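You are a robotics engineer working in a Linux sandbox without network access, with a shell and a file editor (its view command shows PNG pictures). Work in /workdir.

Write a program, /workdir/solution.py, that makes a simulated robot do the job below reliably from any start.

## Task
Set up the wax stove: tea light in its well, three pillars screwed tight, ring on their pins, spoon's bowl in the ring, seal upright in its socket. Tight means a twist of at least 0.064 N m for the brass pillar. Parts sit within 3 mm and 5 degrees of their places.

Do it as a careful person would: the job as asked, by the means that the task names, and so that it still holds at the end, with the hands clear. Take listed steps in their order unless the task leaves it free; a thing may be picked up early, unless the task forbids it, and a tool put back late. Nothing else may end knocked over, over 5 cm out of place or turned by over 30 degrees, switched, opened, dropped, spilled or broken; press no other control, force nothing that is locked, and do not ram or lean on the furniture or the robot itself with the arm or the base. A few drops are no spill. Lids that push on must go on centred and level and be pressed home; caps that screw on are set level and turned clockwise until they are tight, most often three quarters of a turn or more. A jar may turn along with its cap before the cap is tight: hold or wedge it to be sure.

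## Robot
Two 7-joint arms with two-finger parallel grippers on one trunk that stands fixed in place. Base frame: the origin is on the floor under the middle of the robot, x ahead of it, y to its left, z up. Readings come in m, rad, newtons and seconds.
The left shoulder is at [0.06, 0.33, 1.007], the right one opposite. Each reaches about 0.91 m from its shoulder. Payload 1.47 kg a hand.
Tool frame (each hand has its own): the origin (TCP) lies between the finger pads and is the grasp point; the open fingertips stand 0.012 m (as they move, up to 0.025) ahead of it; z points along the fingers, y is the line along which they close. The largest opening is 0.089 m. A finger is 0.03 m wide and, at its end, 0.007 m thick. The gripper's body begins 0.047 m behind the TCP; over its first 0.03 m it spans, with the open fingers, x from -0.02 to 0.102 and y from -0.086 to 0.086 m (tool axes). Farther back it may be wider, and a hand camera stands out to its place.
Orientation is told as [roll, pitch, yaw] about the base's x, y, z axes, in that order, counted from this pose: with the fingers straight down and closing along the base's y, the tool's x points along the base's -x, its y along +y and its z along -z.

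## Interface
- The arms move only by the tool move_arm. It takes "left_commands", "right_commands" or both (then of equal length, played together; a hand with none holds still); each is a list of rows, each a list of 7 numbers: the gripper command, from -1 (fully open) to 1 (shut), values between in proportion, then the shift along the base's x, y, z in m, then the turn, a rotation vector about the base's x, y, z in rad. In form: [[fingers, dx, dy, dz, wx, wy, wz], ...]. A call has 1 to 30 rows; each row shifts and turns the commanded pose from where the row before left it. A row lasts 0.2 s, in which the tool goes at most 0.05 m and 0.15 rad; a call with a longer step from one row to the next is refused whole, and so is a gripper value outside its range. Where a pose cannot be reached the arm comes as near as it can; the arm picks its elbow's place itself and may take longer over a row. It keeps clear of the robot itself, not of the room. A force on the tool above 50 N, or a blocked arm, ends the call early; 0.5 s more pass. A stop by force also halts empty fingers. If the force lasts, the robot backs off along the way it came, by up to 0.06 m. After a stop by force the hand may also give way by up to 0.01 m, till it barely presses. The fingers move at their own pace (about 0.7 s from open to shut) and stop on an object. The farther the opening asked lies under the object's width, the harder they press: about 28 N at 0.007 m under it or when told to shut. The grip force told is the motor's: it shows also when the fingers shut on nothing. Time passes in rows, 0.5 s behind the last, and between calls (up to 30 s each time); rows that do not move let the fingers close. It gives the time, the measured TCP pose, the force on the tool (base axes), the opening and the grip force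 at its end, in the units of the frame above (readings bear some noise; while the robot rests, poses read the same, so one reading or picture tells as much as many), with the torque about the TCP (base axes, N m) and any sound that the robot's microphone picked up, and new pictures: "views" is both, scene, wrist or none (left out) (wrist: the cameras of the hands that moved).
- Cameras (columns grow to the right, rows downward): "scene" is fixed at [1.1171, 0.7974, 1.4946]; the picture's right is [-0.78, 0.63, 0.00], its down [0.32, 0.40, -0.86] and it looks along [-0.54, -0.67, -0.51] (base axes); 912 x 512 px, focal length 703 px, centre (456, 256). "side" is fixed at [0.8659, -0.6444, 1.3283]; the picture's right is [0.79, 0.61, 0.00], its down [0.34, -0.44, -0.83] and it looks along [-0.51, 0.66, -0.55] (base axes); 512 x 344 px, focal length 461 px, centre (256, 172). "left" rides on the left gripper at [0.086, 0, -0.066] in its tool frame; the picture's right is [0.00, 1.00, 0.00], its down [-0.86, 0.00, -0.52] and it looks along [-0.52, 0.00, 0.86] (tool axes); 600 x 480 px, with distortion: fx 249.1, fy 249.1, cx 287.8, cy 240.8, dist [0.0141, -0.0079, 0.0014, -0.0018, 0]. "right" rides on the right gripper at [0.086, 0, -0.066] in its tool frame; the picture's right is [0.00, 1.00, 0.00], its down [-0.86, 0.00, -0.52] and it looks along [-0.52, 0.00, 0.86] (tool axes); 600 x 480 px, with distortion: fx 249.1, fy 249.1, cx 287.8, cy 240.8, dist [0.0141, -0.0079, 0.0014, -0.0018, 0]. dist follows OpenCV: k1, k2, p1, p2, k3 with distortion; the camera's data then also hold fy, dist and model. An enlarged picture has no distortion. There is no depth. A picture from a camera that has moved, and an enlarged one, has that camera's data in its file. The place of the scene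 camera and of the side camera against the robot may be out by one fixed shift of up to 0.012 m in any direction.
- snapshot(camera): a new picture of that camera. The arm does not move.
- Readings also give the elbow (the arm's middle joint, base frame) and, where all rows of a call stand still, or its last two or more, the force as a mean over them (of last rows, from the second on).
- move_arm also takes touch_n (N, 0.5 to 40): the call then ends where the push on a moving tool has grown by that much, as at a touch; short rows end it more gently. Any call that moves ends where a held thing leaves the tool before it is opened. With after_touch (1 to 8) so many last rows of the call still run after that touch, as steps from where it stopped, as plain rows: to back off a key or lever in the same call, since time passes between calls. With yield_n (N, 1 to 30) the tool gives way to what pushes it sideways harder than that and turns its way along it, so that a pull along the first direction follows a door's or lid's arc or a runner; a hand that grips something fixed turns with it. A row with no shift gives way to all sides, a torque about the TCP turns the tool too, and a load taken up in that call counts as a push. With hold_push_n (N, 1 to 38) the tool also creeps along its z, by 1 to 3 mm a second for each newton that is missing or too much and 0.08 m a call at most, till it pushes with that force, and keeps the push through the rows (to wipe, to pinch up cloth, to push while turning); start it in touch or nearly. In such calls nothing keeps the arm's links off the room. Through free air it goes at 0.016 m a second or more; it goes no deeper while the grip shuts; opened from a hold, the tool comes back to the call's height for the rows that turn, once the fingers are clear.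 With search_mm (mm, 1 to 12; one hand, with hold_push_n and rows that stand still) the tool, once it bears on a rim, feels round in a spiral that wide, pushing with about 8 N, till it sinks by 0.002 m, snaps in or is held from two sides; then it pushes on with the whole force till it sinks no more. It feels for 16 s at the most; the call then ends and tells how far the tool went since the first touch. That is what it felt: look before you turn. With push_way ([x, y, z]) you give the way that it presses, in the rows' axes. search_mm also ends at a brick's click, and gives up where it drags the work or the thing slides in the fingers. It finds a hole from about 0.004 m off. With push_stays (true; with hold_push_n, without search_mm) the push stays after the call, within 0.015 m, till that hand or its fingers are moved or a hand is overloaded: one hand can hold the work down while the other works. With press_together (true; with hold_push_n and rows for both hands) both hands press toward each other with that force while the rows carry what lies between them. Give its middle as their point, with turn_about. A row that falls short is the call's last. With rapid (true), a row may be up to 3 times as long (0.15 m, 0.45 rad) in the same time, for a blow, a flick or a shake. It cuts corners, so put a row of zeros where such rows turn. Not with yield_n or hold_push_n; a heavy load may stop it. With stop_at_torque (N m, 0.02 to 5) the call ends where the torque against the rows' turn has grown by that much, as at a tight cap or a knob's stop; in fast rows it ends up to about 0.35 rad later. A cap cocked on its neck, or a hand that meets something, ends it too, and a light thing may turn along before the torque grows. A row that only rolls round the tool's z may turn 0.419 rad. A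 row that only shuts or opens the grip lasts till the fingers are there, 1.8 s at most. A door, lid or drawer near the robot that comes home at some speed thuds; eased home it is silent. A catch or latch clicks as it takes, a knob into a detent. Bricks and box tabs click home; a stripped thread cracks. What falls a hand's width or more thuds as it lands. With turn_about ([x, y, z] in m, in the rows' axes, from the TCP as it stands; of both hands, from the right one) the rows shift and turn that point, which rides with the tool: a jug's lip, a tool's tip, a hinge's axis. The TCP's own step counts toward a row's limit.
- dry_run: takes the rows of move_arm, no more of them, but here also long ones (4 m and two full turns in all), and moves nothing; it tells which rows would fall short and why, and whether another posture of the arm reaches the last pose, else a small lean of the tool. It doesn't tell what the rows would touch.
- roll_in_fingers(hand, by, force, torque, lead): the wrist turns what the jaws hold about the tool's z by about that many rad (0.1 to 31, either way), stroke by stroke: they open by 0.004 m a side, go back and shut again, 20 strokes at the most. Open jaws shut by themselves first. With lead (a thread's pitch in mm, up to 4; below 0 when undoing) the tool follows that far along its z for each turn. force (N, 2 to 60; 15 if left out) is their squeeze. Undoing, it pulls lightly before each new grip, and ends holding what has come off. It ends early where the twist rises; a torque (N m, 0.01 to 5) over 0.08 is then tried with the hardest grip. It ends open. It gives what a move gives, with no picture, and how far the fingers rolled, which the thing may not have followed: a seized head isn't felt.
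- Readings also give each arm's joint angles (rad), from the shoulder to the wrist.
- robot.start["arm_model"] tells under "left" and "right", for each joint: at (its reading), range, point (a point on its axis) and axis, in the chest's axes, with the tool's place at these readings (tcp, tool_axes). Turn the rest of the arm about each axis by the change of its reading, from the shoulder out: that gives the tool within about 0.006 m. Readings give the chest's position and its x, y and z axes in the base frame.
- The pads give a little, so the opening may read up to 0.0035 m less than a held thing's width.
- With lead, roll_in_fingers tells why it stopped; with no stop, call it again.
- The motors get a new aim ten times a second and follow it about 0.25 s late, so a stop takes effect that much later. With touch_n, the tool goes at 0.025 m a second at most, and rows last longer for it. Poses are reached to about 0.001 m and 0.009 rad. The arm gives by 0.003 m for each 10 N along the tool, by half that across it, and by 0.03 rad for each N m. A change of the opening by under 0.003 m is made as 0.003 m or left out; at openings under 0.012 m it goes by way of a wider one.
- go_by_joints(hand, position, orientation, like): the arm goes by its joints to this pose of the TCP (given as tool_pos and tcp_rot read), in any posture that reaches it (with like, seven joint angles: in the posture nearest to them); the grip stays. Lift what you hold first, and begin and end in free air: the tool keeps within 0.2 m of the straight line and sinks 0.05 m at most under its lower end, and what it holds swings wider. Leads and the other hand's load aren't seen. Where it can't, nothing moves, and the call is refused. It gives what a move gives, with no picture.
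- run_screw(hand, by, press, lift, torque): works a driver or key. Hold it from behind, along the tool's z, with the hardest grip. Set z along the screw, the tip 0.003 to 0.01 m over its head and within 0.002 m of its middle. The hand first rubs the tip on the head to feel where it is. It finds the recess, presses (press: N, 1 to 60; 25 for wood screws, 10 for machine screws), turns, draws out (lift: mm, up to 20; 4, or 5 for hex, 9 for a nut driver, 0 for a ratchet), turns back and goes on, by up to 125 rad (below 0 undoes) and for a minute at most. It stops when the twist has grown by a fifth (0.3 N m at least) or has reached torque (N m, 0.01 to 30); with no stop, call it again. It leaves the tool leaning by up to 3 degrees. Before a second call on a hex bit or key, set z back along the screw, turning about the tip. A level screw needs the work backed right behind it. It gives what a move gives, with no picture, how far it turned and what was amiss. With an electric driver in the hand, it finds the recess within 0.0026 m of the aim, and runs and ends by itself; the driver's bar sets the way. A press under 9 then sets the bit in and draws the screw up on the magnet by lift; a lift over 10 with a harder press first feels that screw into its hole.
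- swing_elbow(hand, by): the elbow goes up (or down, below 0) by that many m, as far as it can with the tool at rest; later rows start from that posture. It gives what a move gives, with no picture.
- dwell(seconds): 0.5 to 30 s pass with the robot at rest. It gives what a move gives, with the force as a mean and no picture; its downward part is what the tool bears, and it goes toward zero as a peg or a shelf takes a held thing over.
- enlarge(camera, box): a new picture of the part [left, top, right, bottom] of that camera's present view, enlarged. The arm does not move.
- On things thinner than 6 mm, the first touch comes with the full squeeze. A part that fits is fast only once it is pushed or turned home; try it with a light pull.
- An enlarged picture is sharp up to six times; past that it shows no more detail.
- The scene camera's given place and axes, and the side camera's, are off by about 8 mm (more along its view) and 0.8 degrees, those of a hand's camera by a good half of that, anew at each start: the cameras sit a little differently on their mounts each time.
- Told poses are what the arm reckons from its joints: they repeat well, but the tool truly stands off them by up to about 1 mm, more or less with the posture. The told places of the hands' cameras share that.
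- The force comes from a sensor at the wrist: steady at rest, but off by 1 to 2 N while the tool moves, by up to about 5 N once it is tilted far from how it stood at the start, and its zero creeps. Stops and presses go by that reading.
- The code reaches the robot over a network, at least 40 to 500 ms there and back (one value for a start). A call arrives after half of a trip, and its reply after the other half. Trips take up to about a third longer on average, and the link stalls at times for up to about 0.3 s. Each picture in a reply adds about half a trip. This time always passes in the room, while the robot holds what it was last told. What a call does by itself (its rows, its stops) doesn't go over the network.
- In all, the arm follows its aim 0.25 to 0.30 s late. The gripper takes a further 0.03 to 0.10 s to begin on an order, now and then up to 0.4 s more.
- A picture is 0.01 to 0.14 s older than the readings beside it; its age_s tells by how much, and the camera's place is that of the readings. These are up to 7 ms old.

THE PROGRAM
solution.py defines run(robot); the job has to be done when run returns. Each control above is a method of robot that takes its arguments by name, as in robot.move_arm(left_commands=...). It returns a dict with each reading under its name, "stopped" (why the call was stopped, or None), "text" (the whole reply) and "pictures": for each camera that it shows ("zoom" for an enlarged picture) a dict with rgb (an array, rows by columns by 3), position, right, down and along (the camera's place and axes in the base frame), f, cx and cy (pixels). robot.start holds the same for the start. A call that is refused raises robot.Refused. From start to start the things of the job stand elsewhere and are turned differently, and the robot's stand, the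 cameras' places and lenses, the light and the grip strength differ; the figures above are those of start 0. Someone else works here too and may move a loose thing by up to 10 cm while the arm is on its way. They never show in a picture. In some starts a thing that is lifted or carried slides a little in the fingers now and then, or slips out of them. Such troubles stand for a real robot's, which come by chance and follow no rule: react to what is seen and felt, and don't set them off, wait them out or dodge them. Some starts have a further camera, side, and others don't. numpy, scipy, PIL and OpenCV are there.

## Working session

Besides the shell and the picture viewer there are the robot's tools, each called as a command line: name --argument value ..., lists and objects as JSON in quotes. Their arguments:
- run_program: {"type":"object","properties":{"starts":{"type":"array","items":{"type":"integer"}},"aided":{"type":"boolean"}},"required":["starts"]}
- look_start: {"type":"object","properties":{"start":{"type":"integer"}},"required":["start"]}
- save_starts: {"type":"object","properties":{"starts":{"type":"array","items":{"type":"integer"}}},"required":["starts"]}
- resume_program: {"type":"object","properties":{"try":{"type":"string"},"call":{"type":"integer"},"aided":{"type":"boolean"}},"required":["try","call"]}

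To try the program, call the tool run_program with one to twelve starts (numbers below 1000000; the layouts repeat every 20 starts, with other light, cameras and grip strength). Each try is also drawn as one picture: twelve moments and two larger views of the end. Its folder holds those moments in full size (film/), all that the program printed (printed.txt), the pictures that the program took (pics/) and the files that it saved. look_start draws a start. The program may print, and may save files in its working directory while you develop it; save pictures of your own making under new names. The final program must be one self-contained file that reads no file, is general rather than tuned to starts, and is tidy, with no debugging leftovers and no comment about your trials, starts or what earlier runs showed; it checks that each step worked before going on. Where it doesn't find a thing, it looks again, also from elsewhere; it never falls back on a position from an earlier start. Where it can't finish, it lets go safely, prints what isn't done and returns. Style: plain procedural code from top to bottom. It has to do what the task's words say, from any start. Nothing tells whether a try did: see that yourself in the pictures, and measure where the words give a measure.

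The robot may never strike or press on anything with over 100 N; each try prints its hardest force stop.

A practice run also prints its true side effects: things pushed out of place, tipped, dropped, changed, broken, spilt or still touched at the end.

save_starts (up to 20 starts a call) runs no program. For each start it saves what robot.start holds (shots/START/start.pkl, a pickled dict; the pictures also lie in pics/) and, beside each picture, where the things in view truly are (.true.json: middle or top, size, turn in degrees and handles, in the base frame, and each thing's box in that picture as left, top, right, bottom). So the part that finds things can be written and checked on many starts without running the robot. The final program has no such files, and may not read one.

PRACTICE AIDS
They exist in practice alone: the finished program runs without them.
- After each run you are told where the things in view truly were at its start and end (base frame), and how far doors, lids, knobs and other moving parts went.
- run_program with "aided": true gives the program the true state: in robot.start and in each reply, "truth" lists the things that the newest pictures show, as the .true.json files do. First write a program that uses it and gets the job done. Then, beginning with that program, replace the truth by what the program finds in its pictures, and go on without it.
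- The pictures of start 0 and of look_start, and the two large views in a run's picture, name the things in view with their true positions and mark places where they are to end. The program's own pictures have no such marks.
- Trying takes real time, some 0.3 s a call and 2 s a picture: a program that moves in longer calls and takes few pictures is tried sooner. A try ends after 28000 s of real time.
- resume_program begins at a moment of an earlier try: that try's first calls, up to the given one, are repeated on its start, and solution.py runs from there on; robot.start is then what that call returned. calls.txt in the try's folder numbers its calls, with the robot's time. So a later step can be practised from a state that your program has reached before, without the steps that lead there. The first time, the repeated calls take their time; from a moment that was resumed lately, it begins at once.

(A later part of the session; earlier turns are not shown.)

run_program --starts '[40,44,46,59]' --aided true

```text
start 40: the program ran to its end; ended at 844 s after 348 calls; force stops 0; side effects: none; picture: runs/010_start40/film.png
truly, at the start (base frame, m): marble stove base middle [0.606, -0.042, 0.776], turned 142.0 degrees; tea light middle [0.587, 0.295, 0.767], turned -77.0 degrees; brass ring middle [0.537, -0.264, 0.783], turned -82.0 degrees; melting spoon middle [0.465, -0.301, 0.784], turned -82.0 degrees; wax seal middle [0.578, -0.333, 0.809], turned 131.0 degrees; brass pillar middle [0.564, 0.24, 0.796], turned -93.0 degrees; brass pillar middle [0.56, 0.185, 0.796], turned -93.0 degrees; brass pillar middle [0.557, 0.13, 0.796], turned -93.0 degrees; pillar tray middle [0.525, 0.187, 0.767], turned -93.0 degrees; spoon tray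 middle [0.514, -0.307, 0.772], turned -82.0 degrees
truly, at the end (base frame, m): marble stove base middle [0.604, -0.042, 0.776], turned 142.0 degrees; tea light middle [0.637, -0.067, 0.787], turned -64.0 degrees; brass ring middle [0.636, -0.068, 0.837], turned 143.0 degrees; melting spoon middle [0.659, -0.102, 0.839], turned -57.0 degrees; wax seal middle [0.557, -0.007, 0.815], turned -176.0 degrees; brass pillar middle [0.666, -0.072, 0.812], turned -148.0 degrees; brass pillar middle [0.619, -0.091, 0.811], turned -69.0 degrees; brass pillar middle [0.626, -0.041, 0.812], turned -51.0 degrees; spoon tray middle [0.514, -0.307, 0.772], turned -82.0 degrees; pillar tray middle [0.525, 0.187, 0.767], turned -93.0 degrees
The wax stove is set up.

start 44: the program ran to its end; ended at 693 s after 311 calls; force stops 0; side effects: none; picture: runs/010_start44/film.png
truly, at the start (base frame, m): marble stove base middle [0.609, 0.052, 0.774], turned -95.0 degrees; tea light middle [0.553, 0.387, 0.775], turned 42.0 degrees; brass ring middle [0.608, -0.144, 0.783], turned -92.0 degrees; melting spoon middle [0.494, -0.11, 0.767], turned -100.0 degrees; wax seal middle [0.558, -0.287, 0.801], turned 68.0 degrees; brass pillar middle [0.627, 0.369, 0.796], turned -108.0 degrees; brass pillar middle [0.61, 0.317, 0.796], turned -108.0 degrees; brass pillar middle [0.593, 0.265, 0.796], turned -108.0 degrees; spoon tray middle [0.578, -0.183, 0.772], turned -92.0 degrees; pillar tray middle [0.577, 0.328, 0.767], turned -108.0 degrees; brush cap middle [0.75, -0.257, 0.768], turned 10.0 degrees
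truly, at the end (base frame, m): marble stove base middle [0.608, 0.053, 0.774], turned -94.0 degrees; tea light middle [0.611, 0.095, 0.784], turned -10.0 degrees; brass ring middle [0.61, 0.095, 0.835], turned -94.0 degrees; melting spoon middle [0.494, -0.11, 0.767], turned -100.0 degrees; wax seal middle [0.558, -0.287, 0.801], turned 68.0 degrees; brass pillar middle [0.639, 0.093, 0.81], turned 161.0 degrees; brass pillar middle [0.598, 0.121, 0.81], turned 162.0 degrees; brass pillar middle [0.594, 0.071, 0.81], turned -111.0 degrees; spoon tray middle [0.578, -0.183, 0.772], turned -92.0 degrees; brush cap middle [0.75, -0.257, 0.768], turned 10.0 degrees; water brush middle [0.812, -0.028, 0.769], turned -89.0 degrees; scrap paper middle [0.891, -0.192, 0.763], its own corners [[0.79, -0.113, 0.763], [0.777, -0.252, 0.763], [0.992, -0.271, 0.763], [1.005, -0.132, 0.763]], 100% lying open; mixing saucer middle [0.775, -0.39, 0.768], turned -90.0 degrees; pillar tray middle [0.575, 0.328, 0.767], turned -108.0 degrees; birthday card middle [0.95, -0.015, 0.763], its own corners [[0.831, 0.033, 0.763], [0.857, -0.104, 0.763], [1.069, -0.064, 0.763], [1.043, 0.073, 0.763]], 100% lying open
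Setback: no way was found to take the spoon
Setback: no way was found to take the spoon
Setback: no way was found to take the spoon
Setback: no way was found to take the spoon
Setback: no way was found to take the spoon
Setback: no way was found to take the spoon
Setback: no way was found to take the spoon
Setback: no way was found to take the spoon
Stopped: no way was found to take the spoon. Not done: spoon, seal

start 46: the program ran to its end; ended at 791 s after 385 calls; force stops 0; side effects: none; picture: runs/010_start46/film.png
truly, at the start (base frame, m): marble stove base middle [0.543, 0.142, 0.776], turned -8.0 degrees; tea light middle [0.468, 0.358, 0.775], turned 26.0 degrees; brass ring middle [0.519, -0.06, 0.783], turned -84.0 degrees; melting spoon middle [0.435, -0.182, 0.776], turned -18.0 degrees; wax seal middle [0.456, -0.104, 0.809], turned -73.0 degrees; brass pillar middle [0.503, 0.399, 0.796], turned -76.0 degrees; brass pillar middle [0.517, 0.346, 0.796], turned -76.0 degrees; brass pillar middle [0.53, 0.292, 0.796], turned -76.0 degrees; spoon tray middle [0.495, -0.103, 0.772], turned -84.0 degrees; pillar tray middle [0.483, 0.337, 0.767], turned -76.0 degrees; brush cap middle [0.65, -0.207, 0.768], turned 10.0 degrees; water brush middle [0.712, 0.022, 0.769], turned -126.0 degrees; mixing saucer middle [0.675, -0.34, 0.768], turned -90.0 degrees; scrap paper middle [0.791, -0.142, 0.763], its own corners [[0.69, -0.063, 0.763], [0.677, -0.202, 0.763], [0.892, -0.221, 0.763], [0.905, -0.082, 0.763]], 100% lying open
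truly, at the end (base frame, m): marble stove base middle [0.54, 0.142, 0.776], turned -8.0 degrees; tea light middle [0.499, 0.149, 0.785], turned 42.0 degrees; brass ring middle [0.497, 0.148, 0.836], turned -7.0 degrees; melting spoon middle [0.455, 0.147, 0.837], turned -179.0 degrees; wax seal middle [0.597, 0.134, 0.816], turned -66.0 degrees; brass pillar middle [0.471, 0.138, 0.81], turned -113.0 degrees; brass pillar middle [0.521, 0.131, 0.811], turned -38.0 degrees; brass pillar middle [0.502, 0.177, 0.811], turned -23.0 degrees; pillar tray middle [0.482, 0.337, 0.767], turned -76.0 degrees
The wax stove is set up.

start 59: the program ran to its end; ended at 987 s after 464 calls; force stops 0; side effects: none; picture: runs/010_start59/film.png
truly, at the start (base frame, m): marble stove base middle [0.68, 0.043, 0.776], turned -7.0 degrees; tea light middle [0.603, 0.367, 0.775], turned 22.0 degrees; brass ring middle [0.651, -0.111, 0.783], turned -78.0 degrees; melting spoon middle [0.549, -0.247, 0.767], turned -84.0 degrees; wax seal middle [0.639, -0.184, 0.809], turned 162.0 degrees; brass pillar middle [0.678, 0.418, 0.796], turned -105.0 degrees; brass pillar middle [0.664, 0.365, 0.796], turned -105.0 degrees; brass pillar middle [0.649, 0.312, 0.796], turned -105.0 degrees; pillar tray middle [0.63, 0.374, 0.767], turned -105.0 degrees; spoon tray middle [0.632, -0.156, 0.772], turned -78.0 degrees
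truly, at the end (base frame, m): marble stove base middle [0.679, 0.044, 0.776], turned -7.0 degrees; tea light middle [0.636, 0.049, 0.785], turned 46.0 degrees; brass ring middle [0.636, 0.049, 0.836], turned -8.0 degrees; melting spoon middle [0.598, 0.069, 0.838], turned 153.0 degrees; wax seal middle [0.735, 0.036, 0.816], turned 178.0 degrees; brass pillar middle [0.659, 0.031, 0.811], turned 161.0 degrees; brass pillar middle [0.61, 0.038, 0.81], turned 161.0 degrees; brass pillar middle [0.64, 0.078, 0.811], turned -131.0 degrees; pillar tray middle [0.629, 0.374, 0.767], turned -105.0 degrees
Setback: the spoon did not go down into its place
Setback: the spoon did not go down into its place
Setback: the spoon left the fingers
Setback: the spoon did not go down into its place
The wax stove is set up.
```

```bash
cd /workdir; cat > dev/lg.sh <<'EOF'
#!/bin/bash
# lg.sh run from to : condensed log
awk -v a=${2:-0} -v b=${3:-99999} '$1>=a && $1<=b' runs/$1/dbg.txt | grep -v "detect .*\] *$" | grep -v " mv[0-9]* [lr]  \[.*j7 -\?[0-9.]* *$" | sed 's/  */ /g; s/\[ /[/g; s/the twist at the wrist rose to the torque asked for/TIGHT/; s/ax \[/[/; s/ (left hand)//; s/ (right hand)//; s/ j7 -\?[0-9.]*//' | cut -c1-${4:-190}
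EOF
chmod +x dev/lg.sh; dev/lg.sh 010_start40 80 | grep -v detect | grep -v "fit base" | head -150
```

```text
 81.3 CAL left True [0.73 0.99 0.9 0.97 0.99] [-3.2 -5.6 2.8] [-0.3 -0.1] yaw 0.1 base [605.8 -42.3 783.8] ax [-1. 0.3] yaw 142.6 table 0.7600
 91.9 BRING tea light after call 50
 109.3 PLAN tea light left 1.4s cost 1.0 open 52 held [7. 0. 31.1] [-0. -0.] yaw -79.6 seat [-42. 0. -5.] ax [0. 0.] yaw -130.0 lean 0.06 tw 1.80 st 0.458 lean 0.02 tw 2.57 st 0.618
 120.9 fit tea light [61] [587.4 295.1 759.1] [0. -0.4] yaw -0.6 q 0.86 moved [0.5 1.9 -0.4] ERR [0.4 0.1 0.1] t0
 120.9 fit tea light [53, 56, 61] [587.5 294.7 760.1] [0.1 -0.1] yaw -0.3 q 0.68 moved [0.6 1.4 0.6] ERR [0.5 -0.4 1.1] t0
 126.3 #62 mv10 l touch_n=3 [586.6 302.8 791.3] F [-0.1, -0.2, 0.0] gap 52.0 
 127.6 fit tea light [64] [587.6 295.1 759.9] [-0. -0.1] yaw -0.0 q 0.84 moved [0.1 0.5 -0.2] ERR [0.6 0.1 0.9] t0
 127.6 fit tea light [53, 56, 61, 64] [587.6 294.5 760.5] [-0.2 0. ] yaw -0.1 q 0.74 moved [0.2 -0.2 0.4] ERR [0.6 -0.5 1.5] t0
 132.3 TRUE in hand tea light [6.9 -0.3 24. ] est [7.1 -0.2 23.2] tilt 0 z 0.881 call 67
 136.7 load [70] [6.6 -0.5 31.1] [3.3 2.5] yaw -79.7 -> [6.2 -0.6 31.1] ax [3. 2.5] yaw -79.7 q 0.78 max 0.80 slid 0.5 ERR [-0.2 0.5 0.8] t1
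 142.4 #71 mv9 l touch_n=3 [636.2 -60.3 822.2] F [-0.3, -0.3, 0.1] gap 38.0 
 143.8 load [73] [6.2 -0.6 31.1] [3. 2.5] yaw -79.7 -> [4.6 -0.5 33.4] ax [3.5 2.5] yaw -79.7 q 0.65 max 0.77 slid 3.0 ERR [-0.7 1.2 -1.3] t1
 146.2 #74 mv1 l touch_n=3 [637.4 -61.9 821.9] F [-0.2, -0.3, 0.2] gap 38.0 
 149.7 #76 mv8 l touch_n=3 [637.5 -62.3 815.1] F [-0.2, 0.1, 1.3] gap 38.0 row 7: TOUCH
 158.1 #78 mv3 l hold_push_n=5 search_mm=3 [634.5 -59.7 810.3] F [-0.2, -0.2, 0.5] gap 38.0 row 3: it sank and bears again, or is held from two sides; the commanded pose is now the measured 
 173.2 fit tea light [85, 88] [638. -67.5 779.5] [-0.6 -0.2] yaw 12.1 q 0.81 moved [-0.3 0.2 0.4] ERR [-0.1 -0.5 0.5] t1
 173.2 BRING pillar after call 88
 182.5 PLAN pillar left 1.8s cost 0.3 open 26 held [0. 0. 45.] [-0. -0.] yaw -79.9 seat [-16.9 -14.5 0. ] ax [0. 0.] yaw -100.0 lean 0.00 tw 2.13 st 0.463 lean 0.02 tw 3.07 st 0.600
 194.8 fit pillar [99] [557.5 130.2 767.6] [-0. -0.] yaw 0.2 q 0.98 moved [-0.3 0.4 0.5] ERR [0.5 0.2 0.1] t0
 194.8 fit pillar [91, 94, 99] [557.6 129.8 768.1] [-0. -0.] yaw 0.1 q 0.94 moved [-0.3 0. 1. ] ERR [0.6 -0.2 0.6] t0
 199.2 #100 mv8 l touch_n=3 [556.8 130.5 812.3] F [0.3, -0.3, 0.4] gap 25.3 
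 202.9 fit pillar [104] [557.2 130. 767.8] [-0. -0.] yaw 0.0 q 0.90 moved [-0.4 0.1 -0.4] ERR [0.2 -0. 0.3] t0
 202.9 fit pillar [91, 94, 99, 104] [557.4 129.8 768. ] [-0. -0.] yaw 0.3 q 0.83 moved [-0.2 -0. -0.1] ERR [0.4 -0.2 0.5] t0
 207.6 TRUE in hand pillar [-0.6 -0.3 17.5] est [-0.1 -0.1 16.8] tilt 0 z 0.902 call 107
 211.2 load [110] [-0. -0.2 45.3] [-0.3 0.2] yaw -80.3 -> [-0.3 -0. 45.4] ax [0.1 0.1] yaw -80.3 q 0.95 max 0.95 slid 0.4 ERR [-0.1 -0.3 1.1] t1
 215.7 #111 mv8 l touch_n=3 [626. -39.8 844.9] F [-0.5, -0.2, -0.3] gap 11.5 
 217.0 load [113] [-0.3 -0. 45.4] [0.1 0.1] yaw -80.3 -> [-0.3 -0.1 45.3] ax [0. 0.1] yaw -80.3 q 0.97 max 0.97 slid 0.2 ERR [0.2 -0.6 0.4] t1
 218.6 #114 mv1 l touch_n=3 [626.5 -41.7 841.8] F [-0.2, -0.5, 0.2] gap 11.5 
 222.0 #116 mv8 l touch_n=3 [626.7 -41.3 831.9] F [-0.4, 0.1, 0.0] gap 11.5 row 7: TOUCH
 297.7 #119 roll_in_fingers l by=22 force=15 torque=0.085 lead=0.8 [626.3 -40.4 830.6] F [-0.2, -0.5, 0.0] gap 18.5 TIGHT fingers rolled: 18.57 strokes: 9
 308.4 #120 roll_in_fingers l by=0.5 force=15 torque=0.1 [626.2 -40.3 830.6] F [-0.1, -0.4, 0.1] gap 18.5 TIGHT fingers rolled: 0.035 strokes: 2
 321.0 fit tea light [126, 129] [638.2 -66.9 779.9] [-0.3 0.3] yaw 8.8 q 0.87 moved [-0.6 0.3 0.5] ERR [0.2 0.1 0.9] t1
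 321.0 fit pillar [126, 129] [627.6 -40.4 784. ] [-0.9 0.1] yaw 42.8 q 0.93 moved [0. 0. 0.] ERR [0.1 -0.4 0.5] t1
 321.0 BRING pillar after call 129
 330.2 PLAN pillar left 1.1s cost 0.3 open 26 held [-0. -0. 45.] [0. 0.] yaw -79.8 seat [-42. 29. 0.] ax [0. 0.] yaw -120.0 lean 0.00 tw 2.03 st 0.448 lean 0.02 tw 2.79 st 0.624
 341.5 fit pillar [140] [560.2 184.8 767.7] [-0. -0.] yaw -0.3 q 0.98 moved [-0.1 0.1 0.3] ERR [0.2 -0.2 0.2] t0
 341.5 fit pillar [132, 135, 140] [560.3 184.8 767.7] [-0. -0.] yaw -0.5 q 0.97 moved [-0.1 0.1 0.4] ERR [0.2 -0.2 0.2] t0
 345.9 #141 mv8 l touch_n=3 [560.5 184.8 813.1] F [0.0, -0.7, 0.3] gap 25.5 
 347.2 fit pillar [143] [560.3 184.9 768. ] [-0. -0.] yaw -0.4 q 0.86 moved [0.1 0.1 0.3] ERR [0.3 -0.1 0.5] t0
 347.2 fit pillar [132, 135, 140, 143] [560.3 184.7 768. ] [-0.1 -0.1] yaw -0.5 q 0.93 moved [0.1 -0.1 0.3] ERR [0.3 -0.3 0.5] t0
 351.9 TRUE in hand pillar [-0.3 0.2 17.7] est [0.1 -0. 16.5] tilt 0 z 0.902 call 146
 355.9 load [149] [-0. -0.1 45. ] [0.2 0.1] yaw -79.5 -> [-0.3 -0.1 44.9] ax [0.6 0.1] yaw -79.5 q 0.92 max 0.92 slid 0.3 ERR [0. -0.6 0.4] t1
 360.2 #150 mv8 l touch_n=3 [620.2 -90.2 844.8] F [-0.2, -0.6, -0.3] gap 11.5 
 361.5 load [152] [-0.3 -0.1 44.9] [0.6 0.1] yaw -79.5 -> [-0.2 -0.1 44.9] ax [0.3 0.1] yaw -79.5 q 0.86 max 0.86 slid 0.2 ERR [0.4 -0.5 0.5] t1
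 363.4 #153 mv1 l touch_n=3 [619.5 -89.7 841. ] F [-0.8, 0.0, -0.7] gap 11.5 
 367.0 #155 mv8 l touch_n=3 [619.9 -90.5 831.6] F [0.3, -0.9, 0.3] gap 11.5 row 8: TOUCH
 429.3 #158 roll_in_fingers l by=22 force=15 torque=0.085 lead=0.8 [619.5 -90.1 830. ] F [-0.2, -0.7, 0.2] gap 18.5 fingers rolled: 18.326 strokes: 7
 448.9 #159 roll_in_fingers l by=22 force=15 torque=0.085 lead=0.8 [619.5 -90.2 829.8] F [-0.2, -0.2, 0.0] gap 18.5 TIGHT fingers rolled: 0.192 strokes: 2
 459.9 #160 roll_in_fingers l by=0.5 force=15 torque=0.1 [619.4 -90.2 829.8] F [-0.4, -0.8, 0.4] gap 18.5 TIGHT fingers rolled: 0.035 strokes: 2
 472.1 fit tea light [166, 169] [638.1 -67. 780. ] [-0.7 -0.4] yaw 12.1 q 0.92 moved [-0.5 0.5 0.6] ERR [0. -0.1 1. ] t1
 472.1 fit pillar [166, 169] [627.5 -40.7 784.1] [-0.9 0. ] yaw 42.7 q 0.93 moved [0. 0. -0.] ERR [0. -0.7 0.5] t1
 472.1 fit pillar [166, 169] [620.8 -90.6 783.9] [-1.1 0.3] yaw 22.5 q 0.94 moved [0. -0.1 -0.3] ERR [0.3 -0.5 0.4] t1
 472.1 BRING pillar after call 169
 481.5 PLAN pillar left 0.5s cost 3.1 open 26 held [-11.8 -0. 51.1] [17.2 0. ] yaw -10.4 seat [-67.1 -14.5 0. ] ax [0. 0.] yaw 160.0 lean 0.30 tw 3.14 st 0.363 lean 0.31 tw 2.54 st 0.589
 491.7 fit pillar [180] [563.8 240.1 768.8] [0. -0.] yaw -0.1 q 1.00 moved [0.5 0.3 1. ] ERR [0.8 0.1 1.3] t0
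 491.7 fit pillar [172, 175, 180] [563.4 240.2 767.8] [-0. -0.] yaw -0.3 q 0.96 moved [0.1 0.3 -0. ] ERR [0.4 0.2 0.3] t0
 496.0 #181 mv8 l touch_n=3 [559.2 240.3 819.5] F [-0.7, -0.7, 0.1] gap 25.5 
 504.4 fit pillar [189] [563.1 240.1 767.8] [-0. -0.] yaw -0.5 q 1.00 moved [-0.3 -0. -0. ] ERR [0.1 0.1 0.3] t0
 504.4 fit pillar [172, 175, 180, 189] [563.5 240.1 768.1] [-0. -0.] yaw -0.8 q 0.97 moved [0.1 -0. 0.3] ERR [0.5 0.1 0.6] t0
 509.1 TRUE in hand pillar [-3.3 -0.6 24.1] est [-2.9 0. 23.6] tilt 0 z 0.903 call 192
 513.5 load [195] [-11.3 0.1 50.8] [17.1 -0.1] yaw -9.7 -> [-11.5 -0.1 50.5] ax [17.3 -0. ] yaw -9.7 q 1.00 max 1.00 slid 0.4 ERR [0.2 -0.5 0.5] t1
 517.8 #196 mv8 l touch_n=3 [665. -67.6 852.6] F [-1.3, -0.4, -0.6] gap 12.0 
 519.1 load [198] [-11.5 -0.1 50.5] [17.3 -0. ] yaw -9.7 -> [-11.5 -0.3 50.6] ax [17.3 0.1] yaw -9.7 q 0.64 max 0.74 slid 0.2 ERR [0.3 -0.3 1.4] t1
 521.0 #199 mv1 l touch_n=3 [664.6 -67.6 848.3] F [-0.8, -0.4, -0.7] gap 12.0 
 531.8 #207 mv8 l touch_n=3 [664.1 -67.2 839.1] F [-0.9, -0.5, 0.2] gap 12.0 row 7: TOUCH
 550.1 #216 mv6 r touch_n=3 [667.3 -72.7 832.3] F [-0.2, 0.0, 0.1] gap 25.5 
 617.6 #218 roll_in_fingers r by=22 force=15 torque=0.085 lead=0.8 [666. -72.4 830.7] F [0.0, 0.1, 0.2] gap 18.5 TIGHT fingers rolled: 17.994 strokes: 8
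 628.8 #219 roll_in_fingers r by=0.5 force=15 torque=0.1 [666.1 -72.1 830.7] F [0.0, 0.2, 0.3] gap 18.5 TIGHT fingers rolled: 0.017 strokes: 2
 644.1 fit tea light [225, 228] [638.1 -68.3 778.7] [-0.9 -0.2] yaw 12.6 q 0.75 moved [-0.2 0.8 0.4] ERR [1. -1.4 -0.3] t1
 644.1 fit pillar [225, 228] [627.4 -42.4 782.3] [-1.1 0.2] yaw 42.1 q 0.94 moved [0.2 -0.1 -0.7] ERR [0.9 -2.3 -1.3] t1
 644.1 fit pillar [225, 228] [620.5 -92.3 782.5] [-0.9 0.2] yaw 22.5 q 0.93 moved [0. -0.2 -0.6] ERR [1. -2.1 -1. ] t1
 644.1 fit pillar [225, 228] [667.1 -73.1 783.2] [-0.9 0.1] yaw -57.7 q 0.93 moved [0.2 -0.1 -0.7] ERR [0.7 -2. -0.3] t1
 644.1 BRING ring after call 228
 653.5 PLAN ring right 0.4s cost 1.1 open 89 held [-0. -0. 17.2] [0. 0.] yaw 122.4 seat [-42. 0. 50.5] ax [0. 0.] yaw 120.0 lean 0.00 tw 0.48 st 0.406 lean 0.02 tw 3.14 st 0.561
 664.5 fit ring [239] [535.9 -265.2 778.8] [-0.2 0.2] yaw 37.6 q 0.96 moved [-0.9 0.2 0.1] ERR [-1.1 -1.2 -0.7] t0
 664.5 fit ring [231, 234, 239] [536.3 -265.5 778. ] [-0.3 0.3] yaw 37.6 q 0.91 moved [-0.5 0. -0.7] ERR [-0.7 -1.4 -1.5] t0
 669.8 #240 mv10 r touch_n=3 [536.4 -265. 795.1] F [-0.1, 0.4, 0.2] gap 88.7 
 671.1 fit ring [242] [536. -265. 779.] [-0.1 0.1] yaw 37.6 q 0.92 moved [-0.3 0.5 1. ] ERR [-1. -1. -0.5] t0
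 671.1 fit ring [231, 234, 239, 242] [536.2 -265.3 778.6] [-0.3 0.2] yaw 37.6 q 0.88 moved [-0.1 0.2 0.6] ERR [-0.8 -1.2 -0.9] t0
 676.5 TRUE in hand ring [0.3 1.2 12.1] est [0.2 -0. 13.3] tilt 0 z 0.88 call 245
 680.9 TRUE in hand ring [0.7 -1.1 12. ] est [0.2 -0. 13.3] tilt 1 z 0.88 call 246
 682.3 load [248] [0.2 -0. 16.8] [0.3 0. ] yaw 122.4 -> [0.3 0.1 16.6] ax [0.1 0. ] yaw 122.4 q 0.96 max 0.96 slid 0.3 ERR [0.9 -1.8 -0.9] t1
 684.8 #249 mv3 r touch_n=3 [637. -68.5 864.4] F [0.1, 0.1, -1.8] gap 77.5 
 686.1 load [251] [0.3 0.1 16.6] [0.1 0. ] yaw 122.4 -> [0.4 0.1 16.6] ax [0.1 -0. ] yaw 122.3 q 0.87 max 0.87 slid 0.1 ERR [0.7 -1.5 -0.5] t1
 687.7 #252 mv1 r touch_n=3 [635.8 -68.1 860.8] F [0.0, 0.3, -1.8] gap 77.5 
 698.4 #260 mv8 r touch_n=3 [636.6 -68.5 849.9] F [0.6, 0.0, -1.8] gap 77.5 row 7: TOUCH
 710.3 fit tea light [266, 269] [638.9 -69.4 778.3] [-1.8 -0. ] yaw 13.3 q 0.84 moved [0.3 -0.4 0.1] ERR [1.7 -2.4 0.3] t1
 710.3 fit pillar [266, 269] [627.6 -42.4 782.5] [-0.7 -0.1] yaw 42.4 q 0.95 moved [0.1 -0.3 -0.4] ERR [1.2 -1.5 -1. ] t1
 710.3 fit pillar [266, 269] [620.8 -91.9 783. ] [-1. 0.3] yaw 22.4 q 0.00 moved [0. 0. 0.] ERR [1.3 -0.8 0.5] t1
 710.3 fit pillar [266, 269] [667.3 -73. 783.8] [-1. 0.3] yaw -57.7 q 1.00 moved [0. -0.2 0. ] ERR [0.8 -0.8 0.3] t1
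 710.3 fit ring [266, 269] [637.1 -69.5 832.8] [-1.3 -0.3] yaw -97.2 q 0.91 moved [-0.5 -0.8 -0.9] ERR [1. -1.5 -0.7] t1
 710.3 BRING spoon after call 269
 721.3 PLAN spoon right 0.5s cost 1.9 open 26 held [64. 0. 21.] [0. -0.4] yaw -180.0 seat [-42. 0. 57.5] ax [0. 0.] yaw 160.2 lean 0.00 tw 1.45 st 0.335 lean 0.01 tw 1.33 st 0.577
 730.8 fit spoon [280] [458.9 -259.8 785.3] [0.6 -0.3] yaw -82.5 q 0.95 moved [-0.4 0.6 1.1] ERR [-0.6 -0.9 -0.8] t0
 730.8 fit spoon [272, 275, 280] [459. -259.9 784.8] [-0.8 -0.4] yaw -82.4 q 0.90 moved [-0.4 0.5 0.6] ERR [-0.4 -1. -1.2] t0
 735.7 #281 mv9 r touch_n=3 [467.4 -323.3 805.4] F [0.1, 0.5, 0.1] gap 25.5 
 737.0 fit spoon [283] [458.7 -259.7 785.6] [0.4 -1.4] yaw -82.6 q 0.94 moved [-0.3 0.2 0.8] ERR [-0.8 -0.8 -1.2] t0
 737.0 fit spoon [272, 275, 280, 283] [458.9 -259.8 785.2] [0.8 -0.9] yaw -82.5 q 0.87 moved [-0.1 0.1 0.4] ERR [-0.6 -0.9 -1.3] t0
 742.0 TRUE in hand spoon [22.4 0.5 21.1] est [21.4 -0.1 22.7] tilt 0 z 0.887 call 286
 746.8 load [289] [63.9 -0.1 20.2] [-0.9 0.9] yaw 180.0 -> [63.9 -0.4 20.6] ax [-0. 0.2] yaw 179.8 q 0.98 max 0.98 slid 1.3 ERR [-0.2 -2.4 -0.9] t2
 749.5 #290 mv3 r touch_n=3 [670.5 -123. 883.2] F [0.1, 0.3, -0.5] gap 12.0 
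 750.9 load [292] [63.9 -0.4 20.6] [-0. 0.2] yaw 179.8 -> [63.9 -0.4 20.6] ax [0.1 0.2] yaw 179.7 q 0.96 max 0.96 slid 0.2 ERR [0.5 -1.2 -1.6] t2
 753.3 #293 mv1 r touch_n=3 [670.7 -122.6 879.1] F [0.1, 0.2, -0.3] gap 12.0 
 758.1 #295 mv12 r touch_n=3 [671. -122.3 860.5] F [-0.1, 0.0, -0.2] gap 12.0 row 12: TOUCH
 771.6 fit tea light [302, 305] [638.8 -69.4 778.5] [-1.6 0.2] yaw 12.9 q 0.68 moved [0.3 -0.4 0.2] ERR [1.6 -2.4 0.5] t1
 771.6 fit pillar [302, 305] [627.4 -42.5 782.7] [-1. -0.3] yaw 42.2 q 0.98 moved [0.1 -0.3 -0.3] ERR [1. -1.6 -0.8] t1
 771.6 fit pillar [302, 305] [620.7 -92. 783.1] [-1. 0.3] yaw 22.4 q 0.00 moved [0. 0. 0.] ERR [1.2 -0.8 0.6] t1
 771.6 fit pillar [302, 305] [667. -72.9 783.7] [-1.2 0.3] yaw -57.8 q 1.00 moved [-0.1 -0. -0.1] ERR [0.4 -0.8 0.2] t1
 771.6 fit ring [302, 305] [637. -69.5 833. ] [-1.2 -0.5] yaw -97.2 q 0.92 moved [-0.5 -0.7 -0.8] ERR [0.9 -1.5 -0.5] t1
 771.6 fit spoon [302, 305] [637.1 -68.8 839.8] [-1.2 -0.5] yaw -57.0 q 0.96 moved [-0.3 -0. -0.9] ERR [1.3 -1.4 -0.7] t1
 771.6 BRING seal after call 305
 781.3 PLAN seal right 0.6s cost 0.1 open 38 held [0. -0. 77.9] [-0. 0.] yaw -9.5 seat [58. 0. -10.] ax [0. 0.] yaw -90.0 lean 0.00 tw 3.31 st 0.450 lean 0.02 tw 2.97 st 0.521
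 790.9 fit seal [316] [578. -334.7 768.2] [0. 0.] yaw 1.0 q 0.96 moved [-0. -0. 0.8] ERR [0. -1.6 1.2] t0
 790.9 fit seal [308, 311, 316] [577.9 -334.6 767.9] [0. 0.] yaw 0.7 q 0.95 moved [-0.1 0. 0.6] ERR [-0.1 -1.6 0.9] t0
 794.0 #317 mv5 r touch_n=3 [578.4 -334.1 845.5] F [0.2, 0.1, 0.1] gap 38.0 
 795.4 fit seal [319] [577.8 -334.4 768. ] [0.1 0. ] yaw 0.4 q 0.93 moved [-0.1 0.3 0.1] ERR [-0.1 -1.3 1. ] t0
 795.4 fit seal [308, 311, 316, 319] [577.9 -334.5 768. ] [0. 0.] yaw 0.2 q 0.92 moved [0. 0.1 0.1] ERR [-0.1 -1.5 1. ] t0
 800.2 TRUE in hand seal [-0.6 -1.5 35.7] est [-0.3 0.1 35.8] tilt 0 z 0.917 call 322
 804.4 load [325] [-0.5 0.2 77.8] [0.3 -0.2] yaw -9.8 -> [-0.7 0.4 77.7] ax [0.4 -0.3] yaw -9.8 q 1.00 max 1.00 slid 0.3 ERR [0.6 -2. 0.1] t1
 809.3 #326 mv9 r touch_n=3 [558.2 -7.3 868.1] F [0.2, 0.1, -0.8] gap 22.5 
 810.6 load [328] [-0.7 0.4 77.7] [0.4 -0.3] yaw -9.8 -> [-0.6 0.4 77.7] ax [0.4 -0.3] yaw -9.8 q 0.93 max 0.93 slid 0.1 ERR [0.8 -1.4 0.2] t1
 812.4 #329 mv1 r touch_n=3 [557.2 -8.2 861.9] F [0.0, 0.1, -1.4] gap 22.5 
 816.3 #331 mv10 r touch_n=3 [557.4 -7.7 850.6] F [0.0, -0.1, 0.8] gap 22.5 row 9: TOUCH
 829.2 fit tea light [338, 341] [638.7 -69.3 778.4] [-1.7 -0.1] yaw 13.3 q 0.79 moved [0.3 -0.3 0.3] ERR [1.5 -2.4 -0.6] t1
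 829.2 fit pillar [338, 341] [627.4 -42.5 782.5] [-0.8 -0. ] yaw 42.2 q 0.98 moved [0.1 -0.3 -0.3] ERR [1. -1.5 -1. ] t1
 829.2 fit pillar [338, 341] [620.6 -92. 782.8] [-1. 0.2] yaw 22.3 q 0.00 moved [0. 0. 0.] ERR [1.1 -0.8 0.3] t1
 829.2 fit pillar [338, 341] [667. -73. 783.6] [-1.2 0.3] yaw -57.9 q 1.00 moved [-0.1 -0.2 -0. ] ERR [0.4 -0.9 0.1] t1
 829.2 fit ring [338, 341] [637. -69.4 832.8] [-1.2 -0.2] yaw -97.2 q 0.91 moved [-0.5 -0.6 -0.8] ERR [0.9 -1.4 -0.7] t1
 829.2 fit spoon [338, 341] [637. -68.7 839.7] [-1.2 -0.1] yaw -56.9 q 0.97 moved [-0.3 0. -0.9] ERR [1.3 -2.3 -0.7] t1
 829.2 fit seal [338, 341] [558.1 -9.1 772.5] [-0.4 0.2] yaw 52.7 q 0.80 moved [-1.3 -1.1 1.1] ERR [0.8 -1.9 -0.5] t1
 839.5 fit tea light [344, 347] [638.1 -69.5 777.9] [-0.8 0.9] yaw 12.2 q 0.86 moved [-0.1 -0.1 -0.1] ERR [1. -2.4 -1.1] t1
 839.5 fit pillar [344, 347] [627.4 -42.5 782.4] [-0.8 0.1] yaw 42.7 q 0.84 moved [0.3 0.1 -0.3] ERR [1. -1.4 -1.1] t1
 839.5 fit pillar [344, 347] [620.4 -92.4 782.8] [-1. 0.2] yaw 22.3 q 0.00 moved [0. 0. 0.] ERR [0.9 -1.2 0.3] t1
 839.5 fit pillar [344, 347] [666.9 -73.6 782.8] [-1.4 -0.1] yaw -58.1 q 0.95 moved [0. -0.3 -0.7] ERR [0.2 -1.6 -0.7] t1
 839.5 fit ring [344, 347] [636.8 -69.6 832.8] [-1.1 -0.3] yaw -97.2 q 0.95 moved [-0.4 -0.4 -0.7] ERR [0.8 -1.6 -0.7] t1
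 839.5 fit spoon [344, 347] [637. -68.8 839.7] [-1. -0.1] yaw -57.1 q 0.93 moved [-0.2 0.3 -0.8] ERR [1.1 -2.5 -0.7] t1
 839.5 fit seal [344, 347] [558.7 -8.7 772.5] [-1. -0.2] yaw 51.0 q 0.81 moved [-0.6 -0.4 1.1] ERR [0.9 -1.8 -0.5] t1
 844.3 PRINT The wax stove is set up.
```

```bash
cd /workdir && wc -l src/*.py dev/*.py dev/*.sh && ls
```

```text
    99 src/a_head.py
   162 src/b_parts.py
   193 src/c_arm.py
   197 src/d_cam.py
   205 src/e_find.py
   128 src/f_plan.py
   316 src/g_steps.py
    58 dev/base.py
    39 dev/cal.py
    27 dev/e1.py
    18 dev/e2.py
    32 dev/e3.py
    52 dev/eng.py
    80 dev/geo1.py
    34 dev/geo2.py
    21 dev/geo3.py
    24 dev/geo4.py
    38 dev/geo5.py
    21 dev/geo6.py
    44 dev/geofit.py
    83 dev/hook.py
    31 dev/lib.py
    13 dev/mont.py
    20 dev/t1.py
    21 dev/t2.py
    29 dev/t3.py
    18 dev/t4.py
    19 dev/t5.py
    13 dev/t6.py
    14 dev/truth.py
     5 dev/v1.py
    65 dev/x1.py
    16 dev/x2.py
    14 dev/x3.py
     5 dev/build.sh
     3 dev/lg.sh
  2157 total
dev
pics
runs
shots
solution.py
src
start0
```

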